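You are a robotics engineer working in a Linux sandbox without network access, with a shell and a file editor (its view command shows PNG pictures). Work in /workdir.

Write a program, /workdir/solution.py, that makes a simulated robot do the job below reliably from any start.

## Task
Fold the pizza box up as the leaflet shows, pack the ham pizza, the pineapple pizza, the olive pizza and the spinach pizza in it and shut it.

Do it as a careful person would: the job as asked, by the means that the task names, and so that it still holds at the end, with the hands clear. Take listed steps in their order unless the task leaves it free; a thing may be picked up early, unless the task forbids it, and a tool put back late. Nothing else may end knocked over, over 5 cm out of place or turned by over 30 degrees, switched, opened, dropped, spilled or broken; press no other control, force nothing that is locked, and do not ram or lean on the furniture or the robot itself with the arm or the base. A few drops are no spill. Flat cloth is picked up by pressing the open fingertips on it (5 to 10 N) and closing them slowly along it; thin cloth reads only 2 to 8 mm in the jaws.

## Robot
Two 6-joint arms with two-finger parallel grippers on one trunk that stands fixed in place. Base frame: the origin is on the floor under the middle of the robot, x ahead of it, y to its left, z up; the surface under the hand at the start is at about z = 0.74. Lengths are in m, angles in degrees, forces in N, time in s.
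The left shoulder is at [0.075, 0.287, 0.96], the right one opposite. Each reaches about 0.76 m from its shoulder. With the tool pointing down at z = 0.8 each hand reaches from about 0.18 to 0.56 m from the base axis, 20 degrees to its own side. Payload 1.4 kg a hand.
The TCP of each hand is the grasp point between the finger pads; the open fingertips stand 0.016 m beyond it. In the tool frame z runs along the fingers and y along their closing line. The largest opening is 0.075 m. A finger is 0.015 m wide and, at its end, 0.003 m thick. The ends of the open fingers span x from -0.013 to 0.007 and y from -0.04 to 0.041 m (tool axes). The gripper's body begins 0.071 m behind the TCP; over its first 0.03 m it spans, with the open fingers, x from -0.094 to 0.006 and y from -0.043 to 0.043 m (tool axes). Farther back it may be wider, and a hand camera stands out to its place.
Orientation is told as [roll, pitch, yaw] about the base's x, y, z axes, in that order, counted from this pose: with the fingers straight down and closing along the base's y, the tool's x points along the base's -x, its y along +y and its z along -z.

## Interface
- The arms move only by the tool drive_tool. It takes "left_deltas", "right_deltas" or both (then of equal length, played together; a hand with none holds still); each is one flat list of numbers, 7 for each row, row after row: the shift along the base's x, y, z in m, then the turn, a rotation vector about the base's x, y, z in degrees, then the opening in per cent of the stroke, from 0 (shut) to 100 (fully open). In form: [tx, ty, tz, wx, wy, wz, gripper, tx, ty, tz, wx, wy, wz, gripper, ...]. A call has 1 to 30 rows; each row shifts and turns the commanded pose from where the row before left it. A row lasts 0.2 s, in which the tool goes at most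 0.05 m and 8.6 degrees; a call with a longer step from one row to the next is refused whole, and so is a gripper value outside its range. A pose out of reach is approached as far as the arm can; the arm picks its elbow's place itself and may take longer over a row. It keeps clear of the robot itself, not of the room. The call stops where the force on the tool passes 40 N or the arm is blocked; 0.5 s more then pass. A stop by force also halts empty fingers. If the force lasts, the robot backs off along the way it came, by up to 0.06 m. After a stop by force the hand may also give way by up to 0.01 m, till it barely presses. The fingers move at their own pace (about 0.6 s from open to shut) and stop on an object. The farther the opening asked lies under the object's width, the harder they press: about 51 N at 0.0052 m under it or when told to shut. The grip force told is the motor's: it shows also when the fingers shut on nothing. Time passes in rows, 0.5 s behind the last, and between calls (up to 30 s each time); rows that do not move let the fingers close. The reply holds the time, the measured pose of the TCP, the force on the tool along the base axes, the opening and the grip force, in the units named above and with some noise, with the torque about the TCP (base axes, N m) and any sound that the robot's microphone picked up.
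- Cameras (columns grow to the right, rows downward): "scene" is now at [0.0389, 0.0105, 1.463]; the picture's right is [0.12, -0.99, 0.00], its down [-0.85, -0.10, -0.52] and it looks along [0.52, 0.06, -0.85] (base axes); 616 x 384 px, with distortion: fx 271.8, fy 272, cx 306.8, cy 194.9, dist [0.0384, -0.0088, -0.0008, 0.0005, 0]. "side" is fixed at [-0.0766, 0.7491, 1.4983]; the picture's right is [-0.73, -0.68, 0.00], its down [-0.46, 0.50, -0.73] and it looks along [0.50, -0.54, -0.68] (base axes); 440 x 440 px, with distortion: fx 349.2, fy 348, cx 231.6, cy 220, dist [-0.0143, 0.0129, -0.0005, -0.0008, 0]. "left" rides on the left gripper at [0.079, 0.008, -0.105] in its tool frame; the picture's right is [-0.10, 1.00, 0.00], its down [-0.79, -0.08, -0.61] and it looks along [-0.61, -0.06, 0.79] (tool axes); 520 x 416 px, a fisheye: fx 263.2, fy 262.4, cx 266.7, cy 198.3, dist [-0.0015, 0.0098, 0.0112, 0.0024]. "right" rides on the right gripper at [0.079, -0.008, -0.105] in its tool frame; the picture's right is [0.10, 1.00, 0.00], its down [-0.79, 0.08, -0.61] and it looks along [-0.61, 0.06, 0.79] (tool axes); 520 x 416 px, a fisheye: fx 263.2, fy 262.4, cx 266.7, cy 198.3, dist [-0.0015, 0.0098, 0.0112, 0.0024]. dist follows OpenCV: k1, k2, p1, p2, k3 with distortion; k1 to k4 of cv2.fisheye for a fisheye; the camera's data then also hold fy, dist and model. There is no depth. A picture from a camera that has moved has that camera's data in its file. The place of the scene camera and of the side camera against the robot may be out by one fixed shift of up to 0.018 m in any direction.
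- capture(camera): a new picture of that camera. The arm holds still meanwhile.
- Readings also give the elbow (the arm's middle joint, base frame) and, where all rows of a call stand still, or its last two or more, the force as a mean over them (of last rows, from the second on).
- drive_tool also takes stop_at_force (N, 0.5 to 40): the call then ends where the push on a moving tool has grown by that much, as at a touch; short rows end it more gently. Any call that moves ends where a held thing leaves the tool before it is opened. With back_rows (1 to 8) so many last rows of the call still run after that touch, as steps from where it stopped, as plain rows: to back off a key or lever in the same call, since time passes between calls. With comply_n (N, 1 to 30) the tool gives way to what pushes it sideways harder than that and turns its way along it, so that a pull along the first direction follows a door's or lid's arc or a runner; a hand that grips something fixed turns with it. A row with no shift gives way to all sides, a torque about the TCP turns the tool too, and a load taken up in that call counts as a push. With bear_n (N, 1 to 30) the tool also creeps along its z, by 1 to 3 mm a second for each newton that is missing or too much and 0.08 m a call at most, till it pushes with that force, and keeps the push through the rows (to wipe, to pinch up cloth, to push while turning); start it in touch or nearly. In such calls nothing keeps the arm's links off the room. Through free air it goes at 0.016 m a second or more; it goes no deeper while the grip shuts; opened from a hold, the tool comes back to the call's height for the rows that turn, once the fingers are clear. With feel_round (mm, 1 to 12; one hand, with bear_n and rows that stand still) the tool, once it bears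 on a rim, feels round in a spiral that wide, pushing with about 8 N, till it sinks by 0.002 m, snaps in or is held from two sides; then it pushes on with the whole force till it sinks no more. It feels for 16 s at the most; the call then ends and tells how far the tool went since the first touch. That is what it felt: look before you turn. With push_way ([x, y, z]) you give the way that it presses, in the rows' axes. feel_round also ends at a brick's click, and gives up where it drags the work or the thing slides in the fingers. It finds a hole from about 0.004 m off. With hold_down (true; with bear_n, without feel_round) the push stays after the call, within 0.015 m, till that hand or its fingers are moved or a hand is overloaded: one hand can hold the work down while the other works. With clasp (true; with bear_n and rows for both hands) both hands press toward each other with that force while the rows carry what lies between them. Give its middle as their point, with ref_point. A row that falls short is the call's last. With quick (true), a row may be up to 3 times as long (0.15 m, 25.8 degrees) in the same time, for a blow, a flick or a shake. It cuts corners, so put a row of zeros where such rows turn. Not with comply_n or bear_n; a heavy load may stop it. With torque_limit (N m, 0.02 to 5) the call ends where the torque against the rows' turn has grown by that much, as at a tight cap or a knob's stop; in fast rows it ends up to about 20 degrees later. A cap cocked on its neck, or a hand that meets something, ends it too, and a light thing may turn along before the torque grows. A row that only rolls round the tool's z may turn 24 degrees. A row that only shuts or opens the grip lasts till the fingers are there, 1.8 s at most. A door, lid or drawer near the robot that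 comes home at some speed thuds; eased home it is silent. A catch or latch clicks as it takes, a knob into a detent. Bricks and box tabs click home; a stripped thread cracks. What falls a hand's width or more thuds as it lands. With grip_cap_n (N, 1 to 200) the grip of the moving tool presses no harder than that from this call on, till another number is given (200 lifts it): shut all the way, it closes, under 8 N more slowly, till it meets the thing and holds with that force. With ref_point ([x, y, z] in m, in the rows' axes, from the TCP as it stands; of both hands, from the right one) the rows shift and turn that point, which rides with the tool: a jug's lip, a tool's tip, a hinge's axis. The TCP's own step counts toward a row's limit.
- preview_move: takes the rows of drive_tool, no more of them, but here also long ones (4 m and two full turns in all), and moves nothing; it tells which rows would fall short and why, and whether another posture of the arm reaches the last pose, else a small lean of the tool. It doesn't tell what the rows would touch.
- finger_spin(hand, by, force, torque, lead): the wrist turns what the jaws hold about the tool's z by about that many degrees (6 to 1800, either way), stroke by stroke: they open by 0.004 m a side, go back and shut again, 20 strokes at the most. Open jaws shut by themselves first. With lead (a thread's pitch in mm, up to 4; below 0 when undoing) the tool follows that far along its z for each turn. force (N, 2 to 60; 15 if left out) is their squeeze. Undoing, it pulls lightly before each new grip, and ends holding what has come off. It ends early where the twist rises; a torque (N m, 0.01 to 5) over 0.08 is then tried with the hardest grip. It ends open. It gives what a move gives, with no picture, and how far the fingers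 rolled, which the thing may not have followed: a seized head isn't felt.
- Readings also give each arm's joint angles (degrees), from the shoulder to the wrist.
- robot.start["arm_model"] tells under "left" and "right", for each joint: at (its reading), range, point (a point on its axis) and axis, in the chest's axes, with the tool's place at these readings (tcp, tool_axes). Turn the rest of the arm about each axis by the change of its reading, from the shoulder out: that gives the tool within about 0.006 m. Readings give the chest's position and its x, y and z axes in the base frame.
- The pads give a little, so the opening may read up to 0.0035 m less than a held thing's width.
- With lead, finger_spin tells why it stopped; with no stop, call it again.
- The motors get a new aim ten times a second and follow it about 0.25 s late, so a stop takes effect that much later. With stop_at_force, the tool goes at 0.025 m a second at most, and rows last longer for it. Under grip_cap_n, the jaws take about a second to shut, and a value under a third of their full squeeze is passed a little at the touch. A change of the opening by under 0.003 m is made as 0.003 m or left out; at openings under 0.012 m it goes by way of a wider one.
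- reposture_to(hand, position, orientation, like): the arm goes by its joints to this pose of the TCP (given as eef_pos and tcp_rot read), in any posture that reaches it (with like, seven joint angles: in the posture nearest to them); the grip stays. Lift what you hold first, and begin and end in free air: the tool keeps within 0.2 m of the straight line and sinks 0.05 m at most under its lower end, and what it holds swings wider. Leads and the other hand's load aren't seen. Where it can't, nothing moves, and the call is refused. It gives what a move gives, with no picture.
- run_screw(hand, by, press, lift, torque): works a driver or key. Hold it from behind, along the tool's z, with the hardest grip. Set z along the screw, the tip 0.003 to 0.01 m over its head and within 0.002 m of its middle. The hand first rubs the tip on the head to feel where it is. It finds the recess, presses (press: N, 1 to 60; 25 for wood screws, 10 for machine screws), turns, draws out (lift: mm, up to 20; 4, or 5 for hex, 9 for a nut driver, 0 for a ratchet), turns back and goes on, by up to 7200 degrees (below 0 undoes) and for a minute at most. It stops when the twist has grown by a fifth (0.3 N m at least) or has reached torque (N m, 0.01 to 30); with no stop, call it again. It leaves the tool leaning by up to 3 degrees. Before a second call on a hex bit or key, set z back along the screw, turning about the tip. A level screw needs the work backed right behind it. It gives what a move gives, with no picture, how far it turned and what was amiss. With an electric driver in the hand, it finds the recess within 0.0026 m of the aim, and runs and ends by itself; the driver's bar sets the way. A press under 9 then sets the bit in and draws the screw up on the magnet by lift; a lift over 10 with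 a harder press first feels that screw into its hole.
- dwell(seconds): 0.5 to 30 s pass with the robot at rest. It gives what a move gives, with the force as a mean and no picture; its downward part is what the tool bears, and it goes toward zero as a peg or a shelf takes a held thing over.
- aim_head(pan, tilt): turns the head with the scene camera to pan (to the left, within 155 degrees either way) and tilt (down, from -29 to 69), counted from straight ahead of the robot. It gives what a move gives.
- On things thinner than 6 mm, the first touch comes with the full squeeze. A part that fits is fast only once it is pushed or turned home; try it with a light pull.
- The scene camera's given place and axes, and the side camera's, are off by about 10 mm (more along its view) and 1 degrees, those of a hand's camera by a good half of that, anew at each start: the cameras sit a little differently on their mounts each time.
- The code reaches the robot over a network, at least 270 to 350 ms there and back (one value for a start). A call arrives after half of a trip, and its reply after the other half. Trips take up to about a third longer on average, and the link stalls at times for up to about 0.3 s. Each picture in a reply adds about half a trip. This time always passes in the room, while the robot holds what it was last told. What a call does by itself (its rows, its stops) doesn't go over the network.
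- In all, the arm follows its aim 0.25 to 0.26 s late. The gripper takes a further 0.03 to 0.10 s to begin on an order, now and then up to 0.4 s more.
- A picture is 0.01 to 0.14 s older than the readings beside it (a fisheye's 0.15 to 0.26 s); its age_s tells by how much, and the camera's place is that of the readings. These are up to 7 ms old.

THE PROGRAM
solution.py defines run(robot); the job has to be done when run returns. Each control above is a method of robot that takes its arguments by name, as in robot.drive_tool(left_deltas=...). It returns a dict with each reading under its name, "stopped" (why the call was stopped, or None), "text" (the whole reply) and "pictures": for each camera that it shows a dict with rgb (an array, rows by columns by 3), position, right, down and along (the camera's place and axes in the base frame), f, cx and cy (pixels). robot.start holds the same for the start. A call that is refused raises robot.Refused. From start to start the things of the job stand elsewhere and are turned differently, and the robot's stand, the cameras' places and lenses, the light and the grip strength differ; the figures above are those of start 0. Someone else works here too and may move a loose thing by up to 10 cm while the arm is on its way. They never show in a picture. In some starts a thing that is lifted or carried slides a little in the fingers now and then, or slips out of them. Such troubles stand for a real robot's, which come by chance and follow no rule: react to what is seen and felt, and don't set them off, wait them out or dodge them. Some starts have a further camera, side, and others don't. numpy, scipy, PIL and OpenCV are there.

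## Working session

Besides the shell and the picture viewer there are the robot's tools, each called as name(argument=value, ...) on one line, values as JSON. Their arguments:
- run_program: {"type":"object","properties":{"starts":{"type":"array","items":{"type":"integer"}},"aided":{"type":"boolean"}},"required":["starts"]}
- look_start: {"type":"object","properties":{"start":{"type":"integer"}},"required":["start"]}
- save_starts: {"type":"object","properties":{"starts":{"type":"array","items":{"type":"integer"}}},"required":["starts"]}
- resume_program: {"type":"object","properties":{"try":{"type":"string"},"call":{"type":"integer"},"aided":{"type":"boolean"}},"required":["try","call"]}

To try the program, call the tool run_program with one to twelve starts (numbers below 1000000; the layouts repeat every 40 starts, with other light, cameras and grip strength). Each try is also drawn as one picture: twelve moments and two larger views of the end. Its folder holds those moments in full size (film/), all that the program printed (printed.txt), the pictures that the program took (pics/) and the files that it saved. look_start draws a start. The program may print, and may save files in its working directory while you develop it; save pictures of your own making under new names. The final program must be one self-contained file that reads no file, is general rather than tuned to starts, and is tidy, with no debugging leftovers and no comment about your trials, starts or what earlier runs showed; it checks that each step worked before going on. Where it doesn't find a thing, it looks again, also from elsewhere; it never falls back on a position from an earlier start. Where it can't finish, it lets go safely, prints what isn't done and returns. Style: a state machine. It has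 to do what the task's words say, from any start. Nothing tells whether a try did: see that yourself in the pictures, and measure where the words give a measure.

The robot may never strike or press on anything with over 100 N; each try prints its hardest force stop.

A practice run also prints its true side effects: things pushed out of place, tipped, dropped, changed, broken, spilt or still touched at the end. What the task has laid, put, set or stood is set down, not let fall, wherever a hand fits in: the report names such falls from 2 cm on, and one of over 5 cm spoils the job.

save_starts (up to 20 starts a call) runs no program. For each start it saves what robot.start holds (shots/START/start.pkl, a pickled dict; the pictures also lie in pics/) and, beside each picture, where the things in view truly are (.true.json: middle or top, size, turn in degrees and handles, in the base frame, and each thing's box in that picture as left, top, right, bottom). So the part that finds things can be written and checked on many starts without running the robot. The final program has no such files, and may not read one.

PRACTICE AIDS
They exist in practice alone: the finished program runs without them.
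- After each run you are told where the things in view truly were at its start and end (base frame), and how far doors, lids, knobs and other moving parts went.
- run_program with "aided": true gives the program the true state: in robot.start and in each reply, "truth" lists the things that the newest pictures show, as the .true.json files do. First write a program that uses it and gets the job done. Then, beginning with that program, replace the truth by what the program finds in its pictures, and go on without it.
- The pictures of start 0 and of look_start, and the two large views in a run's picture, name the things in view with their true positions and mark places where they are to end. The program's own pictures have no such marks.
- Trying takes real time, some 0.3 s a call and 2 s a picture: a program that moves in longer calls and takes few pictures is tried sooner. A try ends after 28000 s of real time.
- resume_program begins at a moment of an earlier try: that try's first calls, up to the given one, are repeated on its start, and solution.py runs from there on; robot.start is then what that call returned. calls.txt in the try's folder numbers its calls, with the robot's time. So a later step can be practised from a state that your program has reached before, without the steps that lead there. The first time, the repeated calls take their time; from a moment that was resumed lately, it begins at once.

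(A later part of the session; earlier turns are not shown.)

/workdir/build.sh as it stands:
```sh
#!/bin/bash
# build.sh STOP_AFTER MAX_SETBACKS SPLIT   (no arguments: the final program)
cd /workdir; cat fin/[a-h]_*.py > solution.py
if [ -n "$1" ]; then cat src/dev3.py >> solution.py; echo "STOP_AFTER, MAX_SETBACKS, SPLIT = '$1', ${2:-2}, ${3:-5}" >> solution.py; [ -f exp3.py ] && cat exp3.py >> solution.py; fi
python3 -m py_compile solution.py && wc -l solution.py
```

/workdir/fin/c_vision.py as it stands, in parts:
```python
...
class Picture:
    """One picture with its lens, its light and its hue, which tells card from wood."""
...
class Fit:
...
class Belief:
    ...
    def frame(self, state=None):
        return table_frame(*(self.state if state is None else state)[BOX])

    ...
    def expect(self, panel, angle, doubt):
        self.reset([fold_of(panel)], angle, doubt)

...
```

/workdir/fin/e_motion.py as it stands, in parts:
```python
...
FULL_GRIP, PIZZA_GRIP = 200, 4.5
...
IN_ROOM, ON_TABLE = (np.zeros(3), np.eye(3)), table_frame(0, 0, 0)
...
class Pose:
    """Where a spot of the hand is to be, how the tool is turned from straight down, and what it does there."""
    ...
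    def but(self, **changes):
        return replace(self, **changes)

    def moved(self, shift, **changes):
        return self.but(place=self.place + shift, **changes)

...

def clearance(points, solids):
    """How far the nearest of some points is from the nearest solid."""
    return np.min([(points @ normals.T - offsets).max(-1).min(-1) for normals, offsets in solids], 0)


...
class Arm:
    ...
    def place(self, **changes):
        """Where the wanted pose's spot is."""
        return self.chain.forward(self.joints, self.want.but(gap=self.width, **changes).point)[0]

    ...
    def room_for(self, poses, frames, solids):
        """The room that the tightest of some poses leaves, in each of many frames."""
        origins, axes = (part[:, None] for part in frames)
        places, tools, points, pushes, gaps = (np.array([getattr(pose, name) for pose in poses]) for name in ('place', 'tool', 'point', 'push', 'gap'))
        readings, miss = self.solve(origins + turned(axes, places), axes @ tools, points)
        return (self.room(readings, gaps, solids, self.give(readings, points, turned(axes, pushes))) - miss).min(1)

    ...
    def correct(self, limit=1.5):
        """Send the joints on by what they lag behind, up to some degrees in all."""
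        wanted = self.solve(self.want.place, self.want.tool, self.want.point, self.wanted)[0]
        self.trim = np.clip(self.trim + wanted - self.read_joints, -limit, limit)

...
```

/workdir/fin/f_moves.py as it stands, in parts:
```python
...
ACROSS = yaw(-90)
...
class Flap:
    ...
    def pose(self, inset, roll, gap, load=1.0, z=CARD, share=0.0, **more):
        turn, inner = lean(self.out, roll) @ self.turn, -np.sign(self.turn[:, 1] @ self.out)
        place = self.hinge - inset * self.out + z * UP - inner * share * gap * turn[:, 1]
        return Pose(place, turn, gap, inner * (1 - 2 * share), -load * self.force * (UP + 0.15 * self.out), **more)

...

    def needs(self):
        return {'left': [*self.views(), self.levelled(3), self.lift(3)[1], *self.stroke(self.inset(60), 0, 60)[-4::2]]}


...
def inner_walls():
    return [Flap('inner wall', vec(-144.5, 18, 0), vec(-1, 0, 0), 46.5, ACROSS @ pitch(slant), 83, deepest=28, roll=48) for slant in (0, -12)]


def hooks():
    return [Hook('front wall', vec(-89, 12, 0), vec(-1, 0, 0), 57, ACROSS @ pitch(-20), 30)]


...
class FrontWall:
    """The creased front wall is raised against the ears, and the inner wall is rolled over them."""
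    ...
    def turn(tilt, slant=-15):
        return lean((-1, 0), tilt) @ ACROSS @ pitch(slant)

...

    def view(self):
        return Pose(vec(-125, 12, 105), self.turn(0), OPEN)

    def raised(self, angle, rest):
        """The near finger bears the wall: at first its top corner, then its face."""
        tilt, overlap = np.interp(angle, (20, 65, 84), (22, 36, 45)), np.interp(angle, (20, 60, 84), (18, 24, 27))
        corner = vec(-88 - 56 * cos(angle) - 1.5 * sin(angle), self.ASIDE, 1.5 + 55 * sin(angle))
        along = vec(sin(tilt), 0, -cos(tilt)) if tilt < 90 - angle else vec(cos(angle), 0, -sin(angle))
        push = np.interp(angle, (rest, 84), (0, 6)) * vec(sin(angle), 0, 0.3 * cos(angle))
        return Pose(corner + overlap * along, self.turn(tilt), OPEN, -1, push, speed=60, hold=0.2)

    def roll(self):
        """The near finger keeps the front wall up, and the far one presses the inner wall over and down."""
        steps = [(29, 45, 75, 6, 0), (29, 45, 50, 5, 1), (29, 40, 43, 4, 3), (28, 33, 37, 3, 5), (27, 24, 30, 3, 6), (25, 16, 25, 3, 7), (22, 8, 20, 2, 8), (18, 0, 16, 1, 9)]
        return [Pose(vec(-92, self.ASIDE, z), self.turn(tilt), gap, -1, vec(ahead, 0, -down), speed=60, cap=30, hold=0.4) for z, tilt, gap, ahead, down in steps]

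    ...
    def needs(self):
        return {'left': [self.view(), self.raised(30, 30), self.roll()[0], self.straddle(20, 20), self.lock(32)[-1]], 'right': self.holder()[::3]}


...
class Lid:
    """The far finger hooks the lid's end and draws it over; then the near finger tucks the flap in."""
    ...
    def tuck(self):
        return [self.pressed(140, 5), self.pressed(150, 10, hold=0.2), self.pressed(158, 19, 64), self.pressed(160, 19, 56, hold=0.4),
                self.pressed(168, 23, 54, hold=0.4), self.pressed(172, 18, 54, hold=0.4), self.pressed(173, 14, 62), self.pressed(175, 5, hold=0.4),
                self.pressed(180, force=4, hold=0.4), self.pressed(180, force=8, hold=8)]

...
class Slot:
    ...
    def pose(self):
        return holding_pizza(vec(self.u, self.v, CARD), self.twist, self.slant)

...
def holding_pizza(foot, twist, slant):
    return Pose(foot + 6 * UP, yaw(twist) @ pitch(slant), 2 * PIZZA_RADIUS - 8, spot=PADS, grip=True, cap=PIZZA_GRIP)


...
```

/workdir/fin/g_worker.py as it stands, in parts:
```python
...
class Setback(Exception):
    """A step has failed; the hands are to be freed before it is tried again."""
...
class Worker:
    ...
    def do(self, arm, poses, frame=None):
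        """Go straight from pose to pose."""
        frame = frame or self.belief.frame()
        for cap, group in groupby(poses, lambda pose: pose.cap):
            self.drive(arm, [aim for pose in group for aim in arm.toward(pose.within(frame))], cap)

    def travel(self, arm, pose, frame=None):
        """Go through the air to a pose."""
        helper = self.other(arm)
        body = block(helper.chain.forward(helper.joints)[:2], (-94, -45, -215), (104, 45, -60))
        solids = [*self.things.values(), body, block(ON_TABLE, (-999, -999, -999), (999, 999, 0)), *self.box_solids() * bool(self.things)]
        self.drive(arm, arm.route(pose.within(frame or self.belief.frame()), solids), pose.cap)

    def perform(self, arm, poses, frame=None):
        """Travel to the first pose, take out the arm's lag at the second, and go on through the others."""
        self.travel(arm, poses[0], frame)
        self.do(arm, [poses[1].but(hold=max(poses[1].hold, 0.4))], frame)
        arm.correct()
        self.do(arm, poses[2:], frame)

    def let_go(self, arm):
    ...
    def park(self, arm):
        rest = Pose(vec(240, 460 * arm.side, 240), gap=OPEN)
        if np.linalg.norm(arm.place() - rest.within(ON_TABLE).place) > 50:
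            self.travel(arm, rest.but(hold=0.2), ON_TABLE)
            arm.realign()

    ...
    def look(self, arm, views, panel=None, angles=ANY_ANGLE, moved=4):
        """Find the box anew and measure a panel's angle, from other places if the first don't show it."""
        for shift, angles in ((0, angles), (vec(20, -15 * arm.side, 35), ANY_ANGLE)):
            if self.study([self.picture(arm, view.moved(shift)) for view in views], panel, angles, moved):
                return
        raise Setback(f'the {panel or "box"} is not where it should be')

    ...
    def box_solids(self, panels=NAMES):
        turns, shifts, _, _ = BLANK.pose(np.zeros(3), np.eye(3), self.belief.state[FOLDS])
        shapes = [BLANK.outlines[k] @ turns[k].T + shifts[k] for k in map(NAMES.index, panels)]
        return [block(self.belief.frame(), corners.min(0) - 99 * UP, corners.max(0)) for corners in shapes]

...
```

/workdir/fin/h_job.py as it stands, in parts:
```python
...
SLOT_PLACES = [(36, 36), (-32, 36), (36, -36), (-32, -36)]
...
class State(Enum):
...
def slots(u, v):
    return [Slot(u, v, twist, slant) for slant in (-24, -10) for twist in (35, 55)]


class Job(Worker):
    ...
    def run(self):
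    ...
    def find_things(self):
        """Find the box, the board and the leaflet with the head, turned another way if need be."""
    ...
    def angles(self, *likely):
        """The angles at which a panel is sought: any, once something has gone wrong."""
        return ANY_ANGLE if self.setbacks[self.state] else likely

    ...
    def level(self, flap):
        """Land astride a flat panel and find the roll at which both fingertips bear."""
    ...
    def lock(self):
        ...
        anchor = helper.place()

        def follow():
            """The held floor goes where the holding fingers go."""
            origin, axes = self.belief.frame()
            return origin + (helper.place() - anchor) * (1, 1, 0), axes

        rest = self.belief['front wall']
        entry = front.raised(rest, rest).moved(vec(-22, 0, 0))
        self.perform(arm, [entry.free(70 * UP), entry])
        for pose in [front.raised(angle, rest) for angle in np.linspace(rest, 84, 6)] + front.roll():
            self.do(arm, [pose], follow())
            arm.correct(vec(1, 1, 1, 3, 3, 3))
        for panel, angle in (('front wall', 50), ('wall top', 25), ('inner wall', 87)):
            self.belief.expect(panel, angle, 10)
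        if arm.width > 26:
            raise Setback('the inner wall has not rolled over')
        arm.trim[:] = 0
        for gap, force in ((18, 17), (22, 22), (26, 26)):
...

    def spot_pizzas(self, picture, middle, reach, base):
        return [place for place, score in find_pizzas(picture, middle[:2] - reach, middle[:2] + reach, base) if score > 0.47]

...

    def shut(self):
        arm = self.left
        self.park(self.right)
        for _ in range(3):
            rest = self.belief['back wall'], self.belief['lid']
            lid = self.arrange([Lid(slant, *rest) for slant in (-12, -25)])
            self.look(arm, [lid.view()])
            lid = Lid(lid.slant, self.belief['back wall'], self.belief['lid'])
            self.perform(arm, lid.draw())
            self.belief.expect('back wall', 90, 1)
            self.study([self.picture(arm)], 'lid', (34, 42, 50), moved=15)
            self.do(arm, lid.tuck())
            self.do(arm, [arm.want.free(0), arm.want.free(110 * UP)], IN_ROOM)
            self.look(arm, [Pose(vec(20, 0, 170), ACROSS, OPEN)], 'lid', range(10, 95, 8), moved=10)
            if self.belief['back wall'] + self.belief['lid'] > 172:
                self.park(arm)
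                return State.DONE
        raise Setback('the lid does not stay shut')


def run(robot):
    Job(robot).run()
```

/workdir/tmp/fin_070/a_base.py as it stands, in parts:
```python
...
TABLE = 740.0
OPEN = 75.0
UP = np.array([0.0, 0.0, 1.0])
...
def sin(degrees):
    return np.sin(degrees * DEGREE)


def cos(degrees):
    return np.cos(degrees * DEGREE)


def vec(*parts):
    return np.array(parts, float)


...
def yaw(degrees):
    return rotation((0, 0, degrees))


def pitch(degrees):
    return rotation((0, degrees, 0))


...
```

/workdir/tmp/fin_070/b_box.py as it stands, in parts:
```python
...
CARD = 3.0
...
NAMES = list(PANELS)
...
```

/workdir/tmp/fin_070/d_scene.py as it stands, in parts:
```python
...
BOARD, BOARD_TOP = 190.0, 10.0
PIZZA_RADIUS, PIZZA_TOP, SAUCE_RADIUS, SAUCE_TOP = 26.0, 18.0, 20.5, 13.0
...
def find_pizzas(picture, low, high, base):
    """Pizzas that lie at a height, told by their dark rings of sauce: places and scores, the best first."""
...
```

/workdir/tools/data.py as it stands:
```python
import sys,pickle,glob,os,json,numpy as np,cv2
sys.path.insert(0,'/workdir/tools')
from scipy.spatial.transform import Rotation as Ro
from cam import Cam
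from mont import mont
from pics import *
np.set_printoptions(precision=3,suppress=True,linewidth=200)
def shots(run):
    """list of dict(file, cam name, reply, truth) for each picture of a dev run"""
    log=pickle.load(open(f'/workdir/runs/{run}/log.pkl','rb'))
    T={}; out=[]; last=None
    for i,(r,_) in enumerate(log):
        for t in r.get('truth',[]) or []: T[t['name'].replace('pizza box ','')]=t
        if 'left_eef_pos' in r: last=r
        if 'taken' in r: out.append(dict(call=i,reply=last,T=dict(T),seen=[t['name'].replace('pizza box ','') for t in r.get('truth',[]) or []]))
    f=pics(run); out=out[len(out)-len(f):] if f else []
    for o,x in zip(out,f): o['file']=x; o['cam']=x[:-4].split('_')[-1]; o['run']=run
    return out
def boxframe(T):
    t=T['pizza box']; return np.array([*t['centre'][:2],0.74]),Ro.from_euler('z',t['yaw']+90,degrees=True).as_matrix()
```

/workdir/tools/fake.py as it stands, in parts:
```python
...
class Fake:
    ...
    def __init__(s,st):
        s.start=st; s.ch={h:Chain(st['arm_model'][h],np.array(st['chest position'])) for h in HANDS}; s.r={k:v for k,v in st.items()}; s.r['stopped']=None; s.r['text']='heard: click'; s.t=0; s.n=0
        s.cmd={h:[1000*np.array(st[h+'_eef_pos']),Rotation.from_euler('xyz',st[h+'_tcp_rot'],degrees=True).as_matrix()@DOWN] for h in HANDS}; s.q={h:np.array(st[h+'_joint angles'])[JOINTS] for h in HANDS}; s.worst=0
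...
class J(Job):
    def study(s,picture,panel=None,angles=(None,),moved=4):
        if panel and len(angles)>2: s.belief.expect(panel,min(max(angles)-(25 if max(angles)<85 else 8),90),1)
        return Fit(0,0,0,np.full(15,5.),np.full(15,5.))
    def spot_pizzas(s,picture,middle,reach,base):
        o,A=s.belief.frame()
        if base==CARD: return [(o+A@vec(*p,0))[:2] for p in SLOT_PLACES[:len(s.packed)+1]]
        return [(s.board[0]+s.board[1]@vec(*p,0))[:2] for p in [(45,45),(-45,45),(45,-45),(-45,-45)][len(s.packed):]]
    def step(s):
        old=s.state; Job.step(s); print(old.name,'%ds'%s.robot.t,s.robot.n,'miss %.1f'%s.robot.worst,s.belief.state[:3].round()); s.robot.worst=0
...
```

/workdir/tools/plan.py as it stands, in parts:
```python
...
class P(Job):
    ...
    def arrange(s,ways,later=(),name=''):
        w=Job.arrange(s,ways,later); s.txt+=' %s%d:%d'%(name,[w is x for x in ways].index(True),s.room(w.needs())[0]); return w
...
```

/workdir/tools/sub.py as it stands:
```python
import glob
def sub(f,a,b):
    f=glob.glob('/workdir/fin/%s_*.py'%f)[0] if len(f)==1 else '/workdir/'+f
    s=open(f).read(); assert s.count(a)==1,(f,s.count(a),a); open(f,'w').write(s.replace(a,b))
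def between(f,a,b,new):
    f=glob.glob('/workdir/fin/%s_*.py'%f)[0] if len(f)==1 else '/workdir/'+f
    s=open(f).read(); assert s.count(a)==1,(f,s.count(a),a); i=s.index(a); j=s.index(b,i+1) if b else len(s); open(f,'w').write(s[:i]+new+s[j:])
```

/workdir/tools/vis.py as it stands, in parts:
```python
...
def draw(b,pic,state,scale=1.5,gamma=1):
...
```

View /workdir/tmp/a.png

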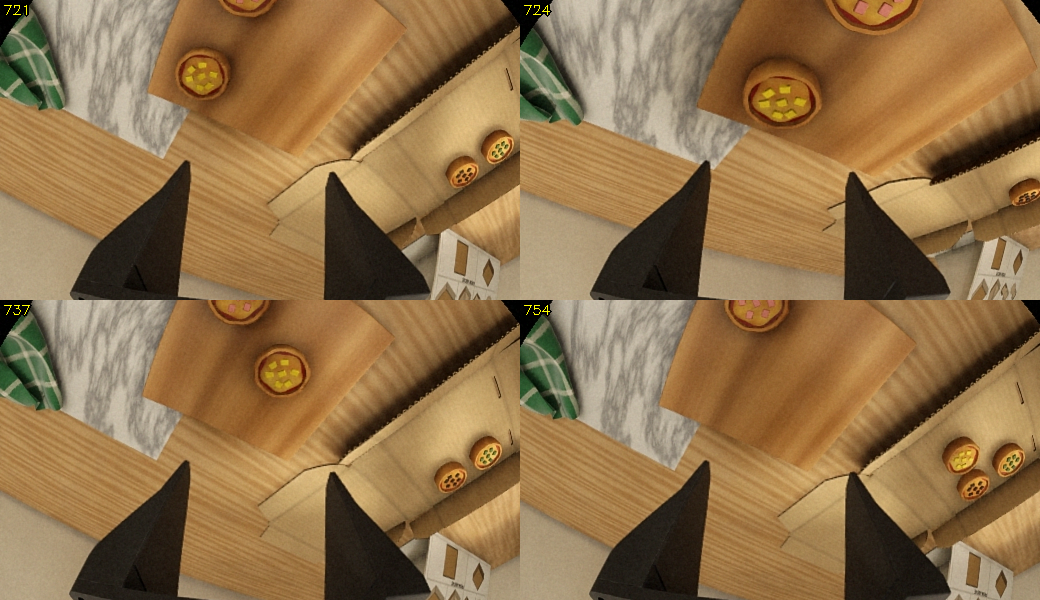

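```bash
cd /workdir && python3 - <<'EOF'
import sys; sys.path.insert(0,'tools')
from sub import *
between('h',"    def spot_pizzas(self","    def shut(self):",'''    def footing(self, place):
        """The point of the board, the box's floor or the table that lies under a place."""
        for (origin, axes), half, height in ((self.board, BOARD / 2, BOARD_TOP), (self.belief.frame(), 92, CARD)):
            if np.abs((place[:2] - origin[:2]) @ axes[:2, :2]).max() < half:
                return vec(*place[:2], TABLE + height)
        return vec(*place[:2], TABLE)

    def spot_pizzas(self, picture, middle, reach):
        """The feet of the pizzas that a picture shows near a place."""
        found = find_pizzas(picture, middle[:2] - reach, middle[:2] + reach, self.footing(middle)[2] - TABLE)
        return [self.footing(place) for place, score in found if score > 0.55]

    def in_box(self, foot):
        origin, axes = self.belief.frame()
        return ((foot - origin) @ axes)[:2]

    def unpacked(self, feet):
        return [foot for foot in feet if all(np.linalg.norm(self.in_box(foot) - place) > 28 for place in self.packed)]

    def find_pizza(self):
        """The nearest pizza that is still to be packed: on the board, or wherever one has come to lie."""
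        board, box = self.board[0], self.belief.frame()[0]
        for middle in (board, (board + box) / 2, box, *(board + shift for shift in ((-90, 0, 0), (90, 0, 0), (0, -110, 0))), box - (110, 60, 0)):
            view = Pose(middle + (-5, -5, 165), yaw(35) @ pitch(-10), OPEN)
            found = self.unpacked(self.spot_pizzas(self.picture(self.right, view, IN_ROOM), middle, 170))
            if found:
                return min(found, key=lambda foot: np.linalg.norm(foot - box)), found
        raise Setback('no pizza is in sight')

    def take_pizza(self, slant):
        """Pick a pizza up, looking once more from just above it; gives the grip."""
        arm, (foot, others) = self.right, self.find_pizza()
        for _ in range(4):
            solids = [self.things['leaflet'], *self.box_solids(NAMES[1:]), *(disc(each) for each in others if np.linalg.norm(each - foot) > 35)]
            grip = max((holding_pizza(foot, twist, slant) for twist in (35, 10, 60, -15, 85, -40)),
                       key=lambda grip: min(arm.room_for([grip.but(gap=OPEN), grip.free(70 * UP)], np.split(np.r_[[np.zeros(3)], np.eye(3)][None], [1], 1), solids)[0], 12))
            self.perform(arm, [grip.free(70 * UP, gap=OPEN), grip.free(30 * UP, gap=OPEN)], IN_ROOM)
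            others = self.unpacked(self.spot_pizzas(self.picture(arm), foot, 130))
            if not others:
                raise Setback('the pizza is gone')
            old, foot = foot, min(others, key=lambda each: np.linalg.norm(each - foot))
            if np.linalg.norm(foot - old) < 18:
                grip = grip.moved(foot - old)
                self.do(arm, [grip.free(24 * UP, gap=OPEN), grip.free(0, gap=OPEN, speed=60, hold=0.2), grip.but(hold=1.6), grip.moved(70 * UP, speed=100)], IN_ROOM)
                if self.holds_pizza():
                    return grip
                break
        raise Setback('the pizza is not in the jaws')

    def holds_pizza(self):
        return self.right.want.cap == PIZZA_GRIP and 28 < self.right.width < 58

    def set_down(self, grip, frame):
        self.do(self.right, [grip.moved(45 * UP, hold=0.4)], frame)
        self.right.correct()
        self.do(self.right, [grip.moved(-2 * UP, speed=60, hold=0.4), grip.free(0, gap=62, hold=0.6), grip.free(100 * UP, gap=62)], frame)

    def deliver(self, slot):
        """Bring a pizza over its slot, make sure of the box and set it down; after a mishap it goes back where it lay."""
        arm, above = self.right, slot.pose().moved(80 * UP, speed=120, hold=0.2)
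        grip = self.take_pizza(slot.slant)
        try:
            self.travel(arm, above)
            if not self.study([self.picture(arm)]):
                self.travel(arm, grip.moved(120 * UP, speed=120), IN_ROOM)
                self.find_things()
            self.travel(arm, above)
            if not self.holds_pizza():
                raise Setback('the pizza has slipped out')
        except Setback:
            if self.holds_pizza():
                self.travel(arm, grip.moved(80 * UP, speed=120), IN_ROOM)
                self.set_down(grip, IN_ROOM)
            raise
        self.set_down(slot.pose(), None)

    def pack(self):
        while len(self.packed) < 4:
            free = [place for place in SLOT_PLACES if all(np.linalg.norm(place - each) > 35 for each in self.packed)]
            slot = self.arrange(slots(*free[0]), [slots(*free[-1])])
            self.park(self.left)
            self.deliver(slot)
            picture = self.look(self.right, [slot.view()])[0]
            places = [self.in_box(foot) for foot in self.spot_pizzas(picture, self.belief.frame()[0], 100)]
            places = [place for place in places if np.linalg.norm(place - free[0]) < 20]
            if not places:
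                raise Setback('the pizza does not lie in its place')
            self.packed.append(places[0])
        return State.SHUT

''')
sub('h',"np.split(np.r_[[np.zeros(3)], np.eye(3)][None], [1], 1), solids","[part[None] for part in IN_ROOM], solids")
sub('f','''    def needs(self):
        return {'right': [self.pose().but(gap=62), self.pose().free(100 * UP, gap=OPEN)]}''','''    def view(self):
        return self.pose().free(100 * UP, gap=OPEN)

    def needs(self):
        return {'right': [self.pose().but(gap=62), self.view()]}''')
sub('e',"def clearance(points","""def disc(foot):
    \"\"\"A pizza as a solid.\"\"\"
    normals = np.array([(cos(bearing), sin(bearing), 0) for bearing in range(0, 360, 30)] + [UP])
    return normals, normals @ foot + np.where(normals[:, 2], PIZZA_TOP, PIZZA_RADIUS)


def clearance(points""")
sub('g','''            if self.study([self.picture(arm, view.moved(shift)) for view in views], panel, angles, moved):
                return
''','''            pictures = [self.picture(arm, view.moved(shift)) for view in views]
            if self.study(pictures, panel, angles, moved):
                for picture in pictures:
                    self.belief.place(picture)
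                return pictures
''')
sub('g',"        self.do(arm, poses[2:], frame)\n","        self.do(arm, poses[2:], frame)\n")
between('h',"    def shut(self):","def run(robot):",'''    def shut(self):
        arm = self.left
        self.park(self.right)
        lid = self.arrange([Lid(slant, self.belief['back wall'], self.belief['lid']) for slant in (-12, -25)])
        self.look(arm, [lid.view()], 'back wall', self.angles(self.belief['back wall']))
        lid = Lid(lid.slant, self.belief['back wall'], self.belief['lid'])
        self.perform(arm, lid.draw())
        self.belief.expect('back wall', 90, 2)
        self.study([self.picture(arm)], 'lid', (34, 42, 50), moved=15)
        self.do(arm, lid.tuck())
        self.do(arm, [arm.want.free(0), arm.want.free(110 * UP)], IN_ROOM)
        self.look(arm, [Pose(vec(u, 0, 170), ACROSS, OPEN) for u in (20, -60)], 'lid', range(10, 95, 8), moved=10)
        if self.belief['back wall'] + self.belief['lid'] < 172:
            raise Setback('the lid does not stay shut')
        self.park(arm)
        return State.DONE


''')
EOF
sed -i 's/def study(s,picture,panel=None,angles=(None,),moved=4):/def study(s,picture,panel=None,angles=(),moved=4):/; s/def spot_pizzas(s,picture,middle,reach,base):/def spot_pizzas(s,picture,middle,reach):/; s/if base==CARD: return \[(o+A@vec(\*p,0))\[:2\]/if reach==100: return [(o+A@vec(*p,3))/; s/return \[(s.board\[0\]+s.board\[1\]@vec(\*p,0))\[:2\]/return [(s.board[0]+s.board[1]@vec(*p,10))/' tools/fake.py; sed -n 1,40p tools/plan.py; sed -n 1,25p tools/vis.py
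```

```text
from vis import *
import time
LAY=pickle.load(open('tmp/layouts.pkl','rb'))
class P(Job):
    def carry(s,placing,grip):
        s.belief.state[BOX]=placing; s.txt+=' >%d,%d,%d'%tuple(placing)
    def arrange(s,ways,later=(),name=''):
        w=Job.arrange(s,ways,later); s.txt+=' %s%d:%d'%(name,[w is x for x in ways].index(True),s.room(w.needs())[0]); return w
def make(s,k=0):
    st=pickle.load(open(f'shots/{s}/start.pkl','rb')); j=P(types.SimpleNamespace(start=st)); j.txt=''; l=LAY[s]
    j.belief.state[BOX]=l['box']; lf=l['leaflet'] if l['sure'] else vec(560,380,0)
    for h in HANDS: j.belief.state[OFFSET[h]]=k*vec(0,-.65,.8,-1,0,0)
    import vis
    vis.find_board=lambda p:(l["board"],1); vis.find_leaflet=lambda p:(lf,1)
    j.place_things(Picture('scene',st['pictures']['scene'])); return j
def sim(s,k):
    j=make(s,k); E=lambda n,a:j.belief.expect(n,a,1)
    j.arrange(side_walls(LEFT),name='ls'); E('left side',88)
    j.arrange(side_walls(RIGHT),[[Ear(x,BACK)] for x in (LEFT,RIGHT)],'rs'); E('right side',88)
    ears=[Ear(RIGHT,BACK),Ear(LEFT,BACK),Ear(RIGHT,FRONT),Ear(LEFT,FRONT)]; steps=[[e] for e in ears]+[inner_walls(),[FrontWall()]]
    for i,e in enumerate(ears): j.arrange([e],steps[i+1:i+3],''.join(w[0] for w in e.panel.split())); E(e.panel,90)
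    j.arrange(inner_walls(),[[FrontWall()]],'iw'); E('inner wall',90)
    j.arrange([FrontWall()],name='fw'); E('front wall',89); E('wall top',88)
    steps=[wings(LEFT),wings(RIGHT),lid_flaps()]
    for i,f in enumerate(steps): j.arrange(f,steps[i+1:],['lw','rw','fl'][i]); E(f[0].panel,88)
    j.arrange([BackWall()],[slots(*SLOT_PLACES[0]),slots(*SLOT_PLACES[-1])],'bw'); E('back wall',39)
    for p in SLOT_PLACES: j.arrange(slots(*p),[slots(*SLOT_PLACES[-1])],'p')
    j.arrange([Lid(x,39,0) for x in (-12,-25)],name='lid')
    print(s,LAY[s]['box'].round(),j.txt,flush=True)
if __name__=='__main__':
    for s in map(int,sys.argv[2:]): t=time.time(); sim(s,float(sys.argv[1])); print('   %.0fs'%(time.time()-t))
import sys; sys.path.insert(0,'/workdir/tools')
from data import *
import types
for f in sorted(glob.glob('/workdir/fin/[a-h]_*.py')): exec(compile(open(f).read(),f,'exec'))
TN={'left lid wing':'left wing','right lid wing':'right wing','lid flap':'flap'}
def truth_state(T):
    t=T['pizza box']; T={TN.get(k,k):v for k,v in T.items()}
    return np.r_[1000*np.array(t['centre'][:2]),(t['yaw']+90+180)%360-180,[T[n]['now'] if n in T else 0 for n in NAMES[1:]]]
def chains(run):
    st=pickle.load(open(f'/workdir/runs/{run}/log.pkl','rb'))[0][0]
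    return {h:Chain(st['arm_model'][h],np.array(st['chest position'])) for h in HANDS}
def picture(s,ch):
    d=json.load(open(s['file'][:-4]+'.json')); d['rgb']=cv2.imread(s['file'])[:,:,::-1].copy(); h=s['cam']; arm=None
    if h in HANDS:
        r=s['reply']; tool=Rotation.from_euler('xyz',r[h+'_tcp_rot'],degrees=True).as_matrix()@DOWN
        arm=types.SimpleNamespace(chain=ch[h],read_joints=ch[h].inverse(1000*np.array(r[h+'_eef_pos']),tool,np.array(r[h+'_joint angles'])[JOINTS])[0])
    return Picture(h,d,arm)
def draw(b,pic,state,scale=1.5,gamma=1):
    m=b.measure(pic,state,8); o,A=b.frame(state); t,s,_,_=BLANK.pose(o,A,state[FOLDS]); P,ac,seen,wood,faint=BLANK.marks(t,s,pic.eye)
    im=(pic.rgb[:,:,::-1]*(0.7+0.3*pic.clear[...,None])).astype(np.uint8); im=cv2.resize(im,None,fx=scale,fy=scale,interpolation=cv2.INTER_CUBIC)
    uv=(pic.project(P)+0.5)*scale-0.5
    for i in range(len(P)):
        for k in range(0,8,3):
            if seen[i,k]: cv2.circle(im,tuple(np.int32(np.clip(uv[i,k],-1e3,1e4)*4)),3,(255,0,0) if wood[i] else (0,160,0) if faint[i] else (255,0,255),-1,cv2.LINE_AA,2)
    return im
```

```bash
cd /workdir && python3 - <<'EOF'
import sys; sys.path.insert(0,'tools')
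from sub import *
between('h',"    def shut(self):","def run(robot):",'''    def lid_is_shut(self):
        """Measure the lid from before the box, whether it has stayed down or sprung back."""
        pictures = [self.picture(self.left, Pose(vec(-115, v, z), pitch(-5), OPEN)) for v, z in ((-20, 190), (70, 140))]
        for wall in (88, 42):
            self.belief.expect('back wall', wall, 5)
            if self.study(pictures, 'lid', range(-6, 95, 8), moved=10):
                return self.belief['back wall'] + self.belief['lid'] > 174
        raise Setback('the lid is not where it should be')

    def shut(self):
        arm = self.left
        self.park(self.right)
        if not (self.setbacks[self.state] and self.lid_is_shut()):
            lid = self.arrange([Lid(slant, self.belief['back wall'], self.belief['lid']) for slant in (-12, -25)])
            self.look(arm, [lid.view()], 'back wall', [self.belief['back wall']])
            lid = Lid(lid.slant, self.belief['back wall'], self.belief['lid'])
            self.perform(arm, lid.draw())
            self.belief.expect('back wall', 90, 2)
            self.study([self.picture(arm)], 'lid', (32, 40, 48), moved=15)
            self.do(arm, lid.tuck())
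            self.do(arm, [arm.want.free(0), arm.want.free(90 * UP)], IN_ROOM)
            if not self.lid_is_shut():
                raise Setback('the lid does not stay shut')
        self.park(arm)
        return State.DONE


''')
sub('tools/plan.py',"steps=[[e] for e in ears]+[inner_walls(),[FrontWall()]]","steps=[[e] for e in ears]+[inner_walls(),hooks()]")
sub('tools/plan.py',"j.arrange(inner_walls(),[[FrontWall()]],'iw'); E('inner wall',90)","j.arrange(inner_walls(),[hooks(),[FrontWall()]],'iw'); E('inner wall',90); j.arrange(hooks(),[[FrontWall()]],'hk'); E('front wall',33)")
sub('tools/fake.py',"        return Fit(0,0,0","        if panel=='lid' and len(angles)>5: s.belief.expect('lid',90,1)\n        if panel=='front wall' and s.state.name=='LOCK' and len(angles)==1: s.belief.expect(panel,33,1)\n        if panel=='front wall' and s.state.name=='FRONT_WALL' and len(angles)>2: s.belief.expect(panel,min(s.belief[panel],33),1)\n        return Fit(0,0,0")
sub('tools/fake.py',"    def step(s):","    def picture(s,arm=None,view=None,frame=None):\n        if view: s.travel(arm,view,frame)\n        return Picture('scene',s.robot.start['pictures']['scene'])\n    def level(s,flap): return 2.4\n    def step(s):")
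EOF
sed -i "s/s.r\['stopped'\]=None/s.r['stopped']=None; s.r['left_moment']=[0,0,0]/" tools/fake.py
(time python3 tools/fake.py 0) 2>&1 | tail -25 & python3 tools/plan.py 3 2 8 18 2>&1 | tail; wait
```

```text
SURVEY 29s 8 miss 0.0 [373. 142.  -2.]
SIDES 169s 66 miss 0.1 [373. 142.  -2.]
SECOND_HAND 202s 78 miss 0.1 [340. 200. -30.]
EARS 465s 161 miss 0.1 [440. 140.   0.]
INNER_WALL 555s 198 miss 0.1 [440. 140.  10.]
FRONT_WALL 595s 216 miss 0.0 [440. 140.  10.]
LOCK 665s 245 miss 0.1 [440. 140.  10.]
LID_EDGES 896s 339 miss 0.1 [220. 140.  10.]
BACK_WALL 958s 359 miss 0.0 [340. 120.  10.]
PACK 1059s 404 miss 0.0 [340. 120.  10.]
SHUT 1112s 417 miss 0.1 [340. 120.  10.]
The box is folded, packed and shut.

real	0m24.828s
user	0m24.089s
sys	0m0.602s
2 [351.  68.   4.]  ls1:16 >320,100,-10 rs2:23 rbe0:25 lbe0:21 >460,100,-10 rfe0:21 lfe0:46 >440,80,20 iw1:30 hk0:42 fw0:16 >220,80,20 lw1:40 rw0:14 fl2:23 >340,80,20 bw0:23 p0:92 p0:34 p0:53 p0:59 lid1:30
   21s
8 [388.  50.   8.]  ls3:0 >300,60,0 rs2:28 rbe0:25 lbe0:21 >460,60,-10 rfe0:22 lfe0:23 >440,60,20 iw1:30 hk0:44 fw0:32 >200,180,-20 lw1:23 rw0:46 fl2:8 >320,120,-10 bw0:20 p0:54 p1:12 p0:43 p3:18 >320,120,20 lid0:21
   12s
18 [393.  75.  -2.]  ls3:19 rs0:15 >300,60,0 rbe0:20 >280,20,10 lbe0:19 >460,40,-10 rfe0:18 lfe0:13 >420,20,10 iw1:10 hk0:21 fw0:35 >200,20,10 lw2:35 >200,180,-10 rw1:26 fl2:13 >320,120,-10 bw0:20 p0:54 p1:12 p0:43 p3:18 >320,20,30 lid0:27
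   12s
```

```bash
cd /workdir && python3 - <<'EOF'
import sys; sys.path.insert(0,'tools')
from sub import *
sub('f',"tilt, overlap = np.interp(angle, (20, 65, 84), (22, 36, 45)), np.interp(angle, (20, 60, 84), (18, 24, 27))","tilt, overlap = np.interp(angle, (25, 60), (40, 45)), np.interp(angle, (25, 84), (22, 27))")
sub('f',"    def roll(self):\n",'''    def entry(self, rest):
        beside = self.raised(rest, rest).moved(vec(-16, 0, 0))
        return [beside.free(50 * beside.turn[:, 2]), beside]

    def roll(self):
''')
sub('f',"[self.view(), self.raised(30, 30), self.roll()[0]","[*self.entry(30), self.roll()[0]")
between('f',"    def view(self):\n        return Pose(vec(-125","    def raised(","")
sub('h','''        entry = front.raised(rest, rest).moved(vec(-22, 0, 0))
        self.perform(arm, [entry.free(70 * UP), entry])
''','''        self.perform(arm, front.entry(rest))
''')
EOF
python3 tools/plan.py 3 2 8 18 37 2>&1 | grep -v "s$" | sed 's/.*iw/iw/' ; ./build.sh SHUT 2 1.5
```

```text
iw1:30 hk0:42 fw0:16 >220,80,20 lw1:40 rw0:14 fl2:23 >340,80,20 bw0:23 p0:92 p0:34 p0:53 p0:59 lid1:30
iw1:30 hk0:44 fw0:18 >200,180,-20 lw1:23 rw0:46 fl2:8 >320,120,-10 bw0:20 p0:54 p1:12 p0:43 p3:18 >320,120,20 lid0:21
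iw1:10 hk0:21 >440,40,10 fw0:19 >200,20,10 lw2:35 >200,180,-10 rw1:26 fl2:13 >320,120,-10 bw0:20 p0:54 p1:12 p0:43 p3:18 >320,20,30 lid0:27
iw1:31 hk0:42 fw0:18 >200,80,10 lw1:22 rw0:12 fl2:12 >300,80,0 bw0:21 p0:39 p3:18 p0:40 p3:19 >320,60,20 lid0:20
1759 solution.py
```

run_program(starts=[0,2,7,18,26,33,5,9,13,21,30,37], aided=true)

```text
start 0: the program crashed; ended at 47 s after 24 calls; force stops 0; side effects: none; picture: runs/071_start0/film.png
truly, at the start (base frame, m): pizza box middle [0.373, 0.142, 0.741], turned -92.0 degrees; ham pizza middle [0.41, -0.065, 0.759], turned 70.0 degrees; pizza box inside top [0.374, 0.142, 0.743], turned -92.0 degrees; pineapple pizza middle [0.379, -0.15, 0.759], turned 140.0 degrees; olive pizza middle [0.494, -0.096, 0.759], turned -150.0 degrees; spinach pizza middle [0.463, -0.181, 0.759], turned -80.0 degrees; small beech board middle [0.437, -0.123, 0.745], turned 70.0 degrees; pizza box right front ear middle [0.254, 0.028, 0.741], turned to -0.0 degrees (shut 90.0, open 0.0); pizza box front wall middle [0.26, 0.146, 0.741], turned to -0.0 degrees (shut 90.0, open 0.0); pizza box wall top middle [0.232, 0.147, 0.741], turned to -0.0 degrees (shut 90.0, open 0.0); pizza box inner wall middle [0.205, 0.148, 0.741], turned to 0.0 degrees (shut 90.0, open 0.0); pizza box right side middle [0.369, 0.024, 0.741], turned to 0.0 degrees (shut 90.0, open 0.0); pizza box left front ear middle [0.262, 0.264, 0.741], turned to -0.0 degrees (shut 90.0, open 0.0); pizza box left side middle [0.376, 0.261, 0.741], turned to 0.0 degrees (shut 90.0, open 0.0); napkin middle [0.536, -0.398, 0.759], its own corners [[0.519, -0.476, 0.741], [0.457, -0.378, 0.741], [0.627, -0.301, 0.741], [0.66, -0.479, 0.741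]], 32% lying open; pizza box right back ear middle [0.482, 0.021, 0.741], turned to 0.0 degrees (shut 90.0, open 0.0)
truly, at the end (base frame, m): pizza box middle [0.373, 0.142, 0.741], turned -92.0 degrees; ham pizza middle [0.41, -0.065, 0.759], turned 70.0 degrees; pizza box inside top [0.374, 0.142, 0.743], turned -92.0 degrees; pineapple pizza middle [0.379, -0.15, 0.759], turned 140.0 degrees; olive pizza middle [0.494, -0.096, 0.759], turned -150.0 degrees; spinach pizza middle [0.463, -0.181, 0.759], turned -80.0 degrees; pizza box left side middle [0.376, 0.261, 0.741], turned to 0.0 degrees (shut 90.0, open 0.0); pizza box back wall middle [0.486, 0.139, 0.741], turned to -0.0 degrees (shut 90.0, open 0.0); pizza box front wall middle [0.26, 0.146, 0.741], turned to -0.0 degrees (shut 90.0, open 0.0); pizza box right side middle [0.369, 0.024, 0.741], turned to 0.0 degrees (shut 90.0, open 0.0); pizza box left back ear middle [0.489, 0.257, 0.741], turned to 0.0 degrees (shut 90.0, open 0.0); pizza box wall top middle [0.232, 0.147, 0.741], turned to -0.0 degrees (shut 90.0, open 0.0); pizza box left front ear middle [0.262, 0.264, 0.741], turned to -0.0 degrees (shut 90.0, open 0.0); pizza box inner wall middle [0.205, 0.148, 0.741], turned to 0.0 degrees (shut 90.0, open 0.0); pizza box right back ear middle [0.482, 0.021, 0.741], turned to 0.0 degrees (shut 90.0, open 0.0); pizza box right front ear middle [0.254, 0.028, 0.741], turned to -0.0 degrees (shut 90.0, open 0.0)
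truly, parts that move: pizza box right front ear turns from 90 (shut) to 0 (open) degrees: -0 at the start, -0 to -0 on the way, -0 at the end; pizza box front wall turns from 90 (shut) to 0 (open) degrees: -0 at the start, -0 to -0 on the way, -0 at the end; pizza box wall top turns from 90 (shut) to 0 (open) degrees: -0 at the start, -0 to -0 on the way, -0 at the end; pizza box inner wall turns from 90 (shut) to 0 (open) degrees: 0 at the start, 0 to 0 on the way, 0 at the end; pizza box right side turns from 90 (shut) to 0 (open) degrees: 0 at the start, 0 to 0 on the way, 0 at the end; pizza box left front ear turns from 90 (shut) to 0 (open) degrees: -0 at the start, -0 to -0 on the way, -0 at the end; pizza box left side turns from 90 (shut) to 0 (open) degrees: 0 at the start, 0 to 0 on the way, 0 at the end; pizza box right back ear turns from 90 (shut) to 0 (open) degrees: 0 at the start, 0 to 0 on the way, 0 at the end
SURVEY 43s [373 142 -2] 
Traceback (most recent call last):
  File "solution.py", line 1752, in run
    job.run()
    ~~~~~~~^^
  File "solution.py", line 1325, in run
    self.step()
    ~~~~~~~~~^^
  File "solution.py", line 1739, in step
    old = s.state; super().step(); tr = s.truth()
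                   ~~~~~~~~~~~~^^
  File "solution.py", line 1332, in step
    self.state = getattr(self, self.state.name.lower())()
                 ~~~~~~~~~~~~~~~~~~~~~~~~~~~~~~~~~~~~~~^^
  File "solution.py", line 1423, in sides
    self.fold(side_walls(LEFT))
    ~~~~~~~~~^^^^^^^^^^^^^^^^^^
  File "solution.py", line 1396, in fold
    self.look(self.left, flap.views(), flap.panel, self.angles(self.belief[flap.panel]))
                                                   ~~~~~~~~~~~^^^^^^^^^^^^^^^^^^^^^^^^^
  File "solution.py", line 1689, in angles
    def angles(s, v, old=None): return ' '.join('%s=%d' % (AB[n], round(a)) for k, (n, a) in enumerate(zip(NAMES[1:], v[3:])) if abs(a - (0 if old is None else old[3 + k])) > 1.6)
                                                                                                                      ~^^^^
IndexError: invalid index to scalar variable.

start 2: the program crashed; ended at 44 s after 24 calls; force stops 0; side effects: none; picture: runs/071_start2/film.png
truly, at the start (base frame, m): pizza box middle [0.351, 0.068, 0.741], turned -86.0 degrees; ham pizza middle [0.399, -0.24, 0.759], turned -173.0 degrees; pizza box inside top [0.353, 0.068, 0.743], turned -86.0 degrees; pineapple pizza middle [0.489, -0.229, 0.759], turned -103.0 degrees; olive pizza middle [0.389, -0.15, 0.759], turned -33.0 degrees; spinach pizza middle [0.478, -0.139, 0.759], turned 37.0 degrees; small beech board middle [0.439, -0.189, 0.745], turned -173.0 degrees; pizza box front wall middle [0.238, 0.061, 0.741], turned to -0.0 degrees (shut 90.0, open 0.0); pizza box wall top middle [0.211, 0.059, 0.741], turned to -0.0 degrees (shut 90.0, open 0.0); pizza box inner wall middle [0.184, 0.057, 0.741], turned to 0.0 degrees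 (shut 90.0, open 0.0); pizza box left front ear middle [0.229, 0.178, 0.741], turned to -0.0 degrees (shut 90.0, open 0.0); pizza box right side middle [0.359, -0.05, 0.741], turned to 0.0 degrees (shut 90.0, open 0.0); pizza box left side middle [0.344, 0.186, 0.741], turned to 0.0 degrees (shut 90.0, open 0.0); pizza box right front ear middle [0.244, -0.057, 0.741], turned to -0.0 degrees (shut 90.0, open 0.0); pizza box right back ear middle [0.472, -0.043, 0.741], turned to 0.0 degrees (shut 90.0, open 0.0); pizza box back wall middle [0.465, 0.075, 0.741], turned to -0.0 degrees (shut 90.0, open 0.0)
truly, at the end (base frame, m): pizza box middle [0.351, 0.068, 0.741], turned -86.0 degrees; ham pizza middle [0.399, -0.24, 0.759], turned -173.0 degrees; pizza box inside top [0.353, 0.068, 0.743], turned -86.0 degrees; pineapple pizza middle [0.489, -0.229, 0.759], turned -103.0 degrees; olive pizza middle [0.389, -0.15, 0.759], turned -33.0 degrees; spinach pizza middle [0.478, -0.139, 0.759], turned 37.0 degrees; pizza box front wall middle [0.238, 0.061, 0.741], turned to -0.0 degrees (shut 90.0, open 0.0); pizza box left side middle [0.344, 0.186, 0.741], turned to 0.0 degrees (shut 90.0, open 0.0); pizza box wall top middle [0.211, 0.059, 0.741], turned to -0.0 degrees (shut 90.0, open 0.0); pizza box left front ear middle [0.229, 0.178, 0.741], turned to -0.0 degrees (shut 90.0, open 0.0); pizza box inner wall middle [0.184, 0.057, 0.741], turned to 0.0 degrees (shut 90.0, open 0.0); pizza box back wall middle [0.465, 0.075, 0.741], turned to -0.0 degrees (shut 90.0, open 0.0); pizza box right side middle [0.359, -0.05, 0.741], turned to 0.0 degrees (shut 90.0, open 0.0); pizza box right front ear middle [0.244, -0.057, 0.741], turned to -0.0 degrees (shut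 90.0, open 0.0); pizza box left back ear middle [0.456, 0.193, 0.741], turned to 0.0 degrees (shut 90.0, open 0.0); pizza box right back ear middle [0.472, -0.043, 0.741], turned to 0.0 degrees (shut 90.0, open 0.0)
truly, parts that move: pizza box front wall turns from 90 (shut) to 0 (open) degrees: -0 at the start, -0 to -0 on the way, -0 at the end; pizza box wall top turns from 90 (shut) to 0 (open) degrees: -0 at the start, -0 to -0 on the way, -0 at the end; pizza box inner wall turns from 90 (shut) to 0 (open) degrees: 0 at the start, 0 to 0 on the way, 0 at the end; pizza box left front ear turns from 90 (shut) to 0 (open) degrees: -0 at the start, -0 to -0 on the way, -0 at the end; pizza box right side turns from 90 (shut) to 0 (open) degrees: 0 at the start, 0 to 0 on the way, 0 at the end; pizza box left side turns from 90 (shut) to 0 (open) degrees: 0 at the start, 0 to 0 on the way, 0 at the end; pizza box right front ear turns from 90 (shut) to 0 (open) degrees: -0 at the start, -0 to -0 on the way, -0 at the end; pizza box right back ear turns from 90 (shut) to 0 (open) degrees: 0 at the start, 0 to 0 on the way, 0 at the end
SURVEY 40s [351 68 4] 
Traceback (most recent call last):
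  File "solution.py", line 1752, in run
    job.run()
    ~~~~~~~^^
  File "solution.py", line 1325, in run
    self.step()
    ~~~~~~~~~^^
  File "solution.py", line 1739, in step
    old = s.state; super().step(); tr = s.truth()
                   ~~~~~~~~~~~~^^
  File "solution.py", line 1332, in step
    self.state = getattr(self, self.state.name.lower())()
                 ~~~~~~~~~~~~~~~~~~~~~~~~~~~~~~~~~~~~~~^^
  File "solution.py", line 1423, in sides
    self.fold(side_walls(LEFT))
    ~~~~~~~~~^^^^^^^^^^^^^^^^^^
  File "solution.py", line 1396, in fold
    self.look(self.left, flap.views(), flap.panel, self.angles(self.belief[flap.panel]))
                                                   ~~~~~~~~~~~^^^^^^^^^^^^^^^^^^^^^^^^^
  File "solution.py", line 1689, in angles
    def angles(s, v, old=None): return ' '.join('%s=%d' % (AB[n], round(a)) for k, (n, a) in enumerate(zip(NAMES[1:], v[3:])) if abs(a - (0 if old is None else old[3 + k])) > 1.6)
                                                                                                                      ~^^^^
IndexError: invalid index to scalar variable.

start 7: the program crashed; ended at 43 s after 24 calls; force stops 0; side effects: none; picture: runs/071_start7/film.png
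truly, at the start (base frame, m): pizza box middle [0.293, 0.25, 0.741], turned -96.0 degrees; ham pizza middle [0.468, -0.015, 0.759], turned 41.0 degrees; pizza box inside top [0.295, 0.25, 0.743], turned -96.0 degrees; pineapple pizza middle [0.401, -0.075, 0.759], turned 111.0 degrees; olive pizza middle [0.528, -0.083, 0.759], turned -179.0 degrees; spinach pizza middle [0.46, -0.142, 0.759], turned -109.0 degrees; pizza box back wall middle [0.406, 0.237, 0.741], turned to -0.0 degrees (shut 90.0, open 0.0); pizza box right side middle [0.28, 0.132, 0.741], turned to 0.0 degrees (shut 90.0, open 0.0); pizza box right back ear middle [0.392, 0.12, 0.741], turned to 0.0 degrees (shut 90.0, open 0.0); pizza box left side middle [0.306, 0.367, 0.741], turned to 0.0 degrees (shut 90.0, open 0.0); pizza box front wall middle [0.18, 0.262, 0.741], turned to -0.0 degrees (shut 90.0, open 0.0); pizza box left back ear middle [0.418, 0.355, 0.741], turned to 0.0 degrees (shut 90.0, open 0.0); pizza box right front ear middle [0.166, 0.145, 0.741], turned to -0.0 degrees (shut 90.0, open 0.0); pizza box lid middle [0.513, 0.225, 0.741], turned to 0.0 degrees (shut 90.0, open 0.0); pizza box wall top middle [0.153, 0.265, 0.741], turned to -0.0 degrees (shut 90.0, open 0.0); pizza box right lid wing middle [0.504, 0.117, 0.741], turned to 0.0 degrees (shut 90.0, open 0.0)
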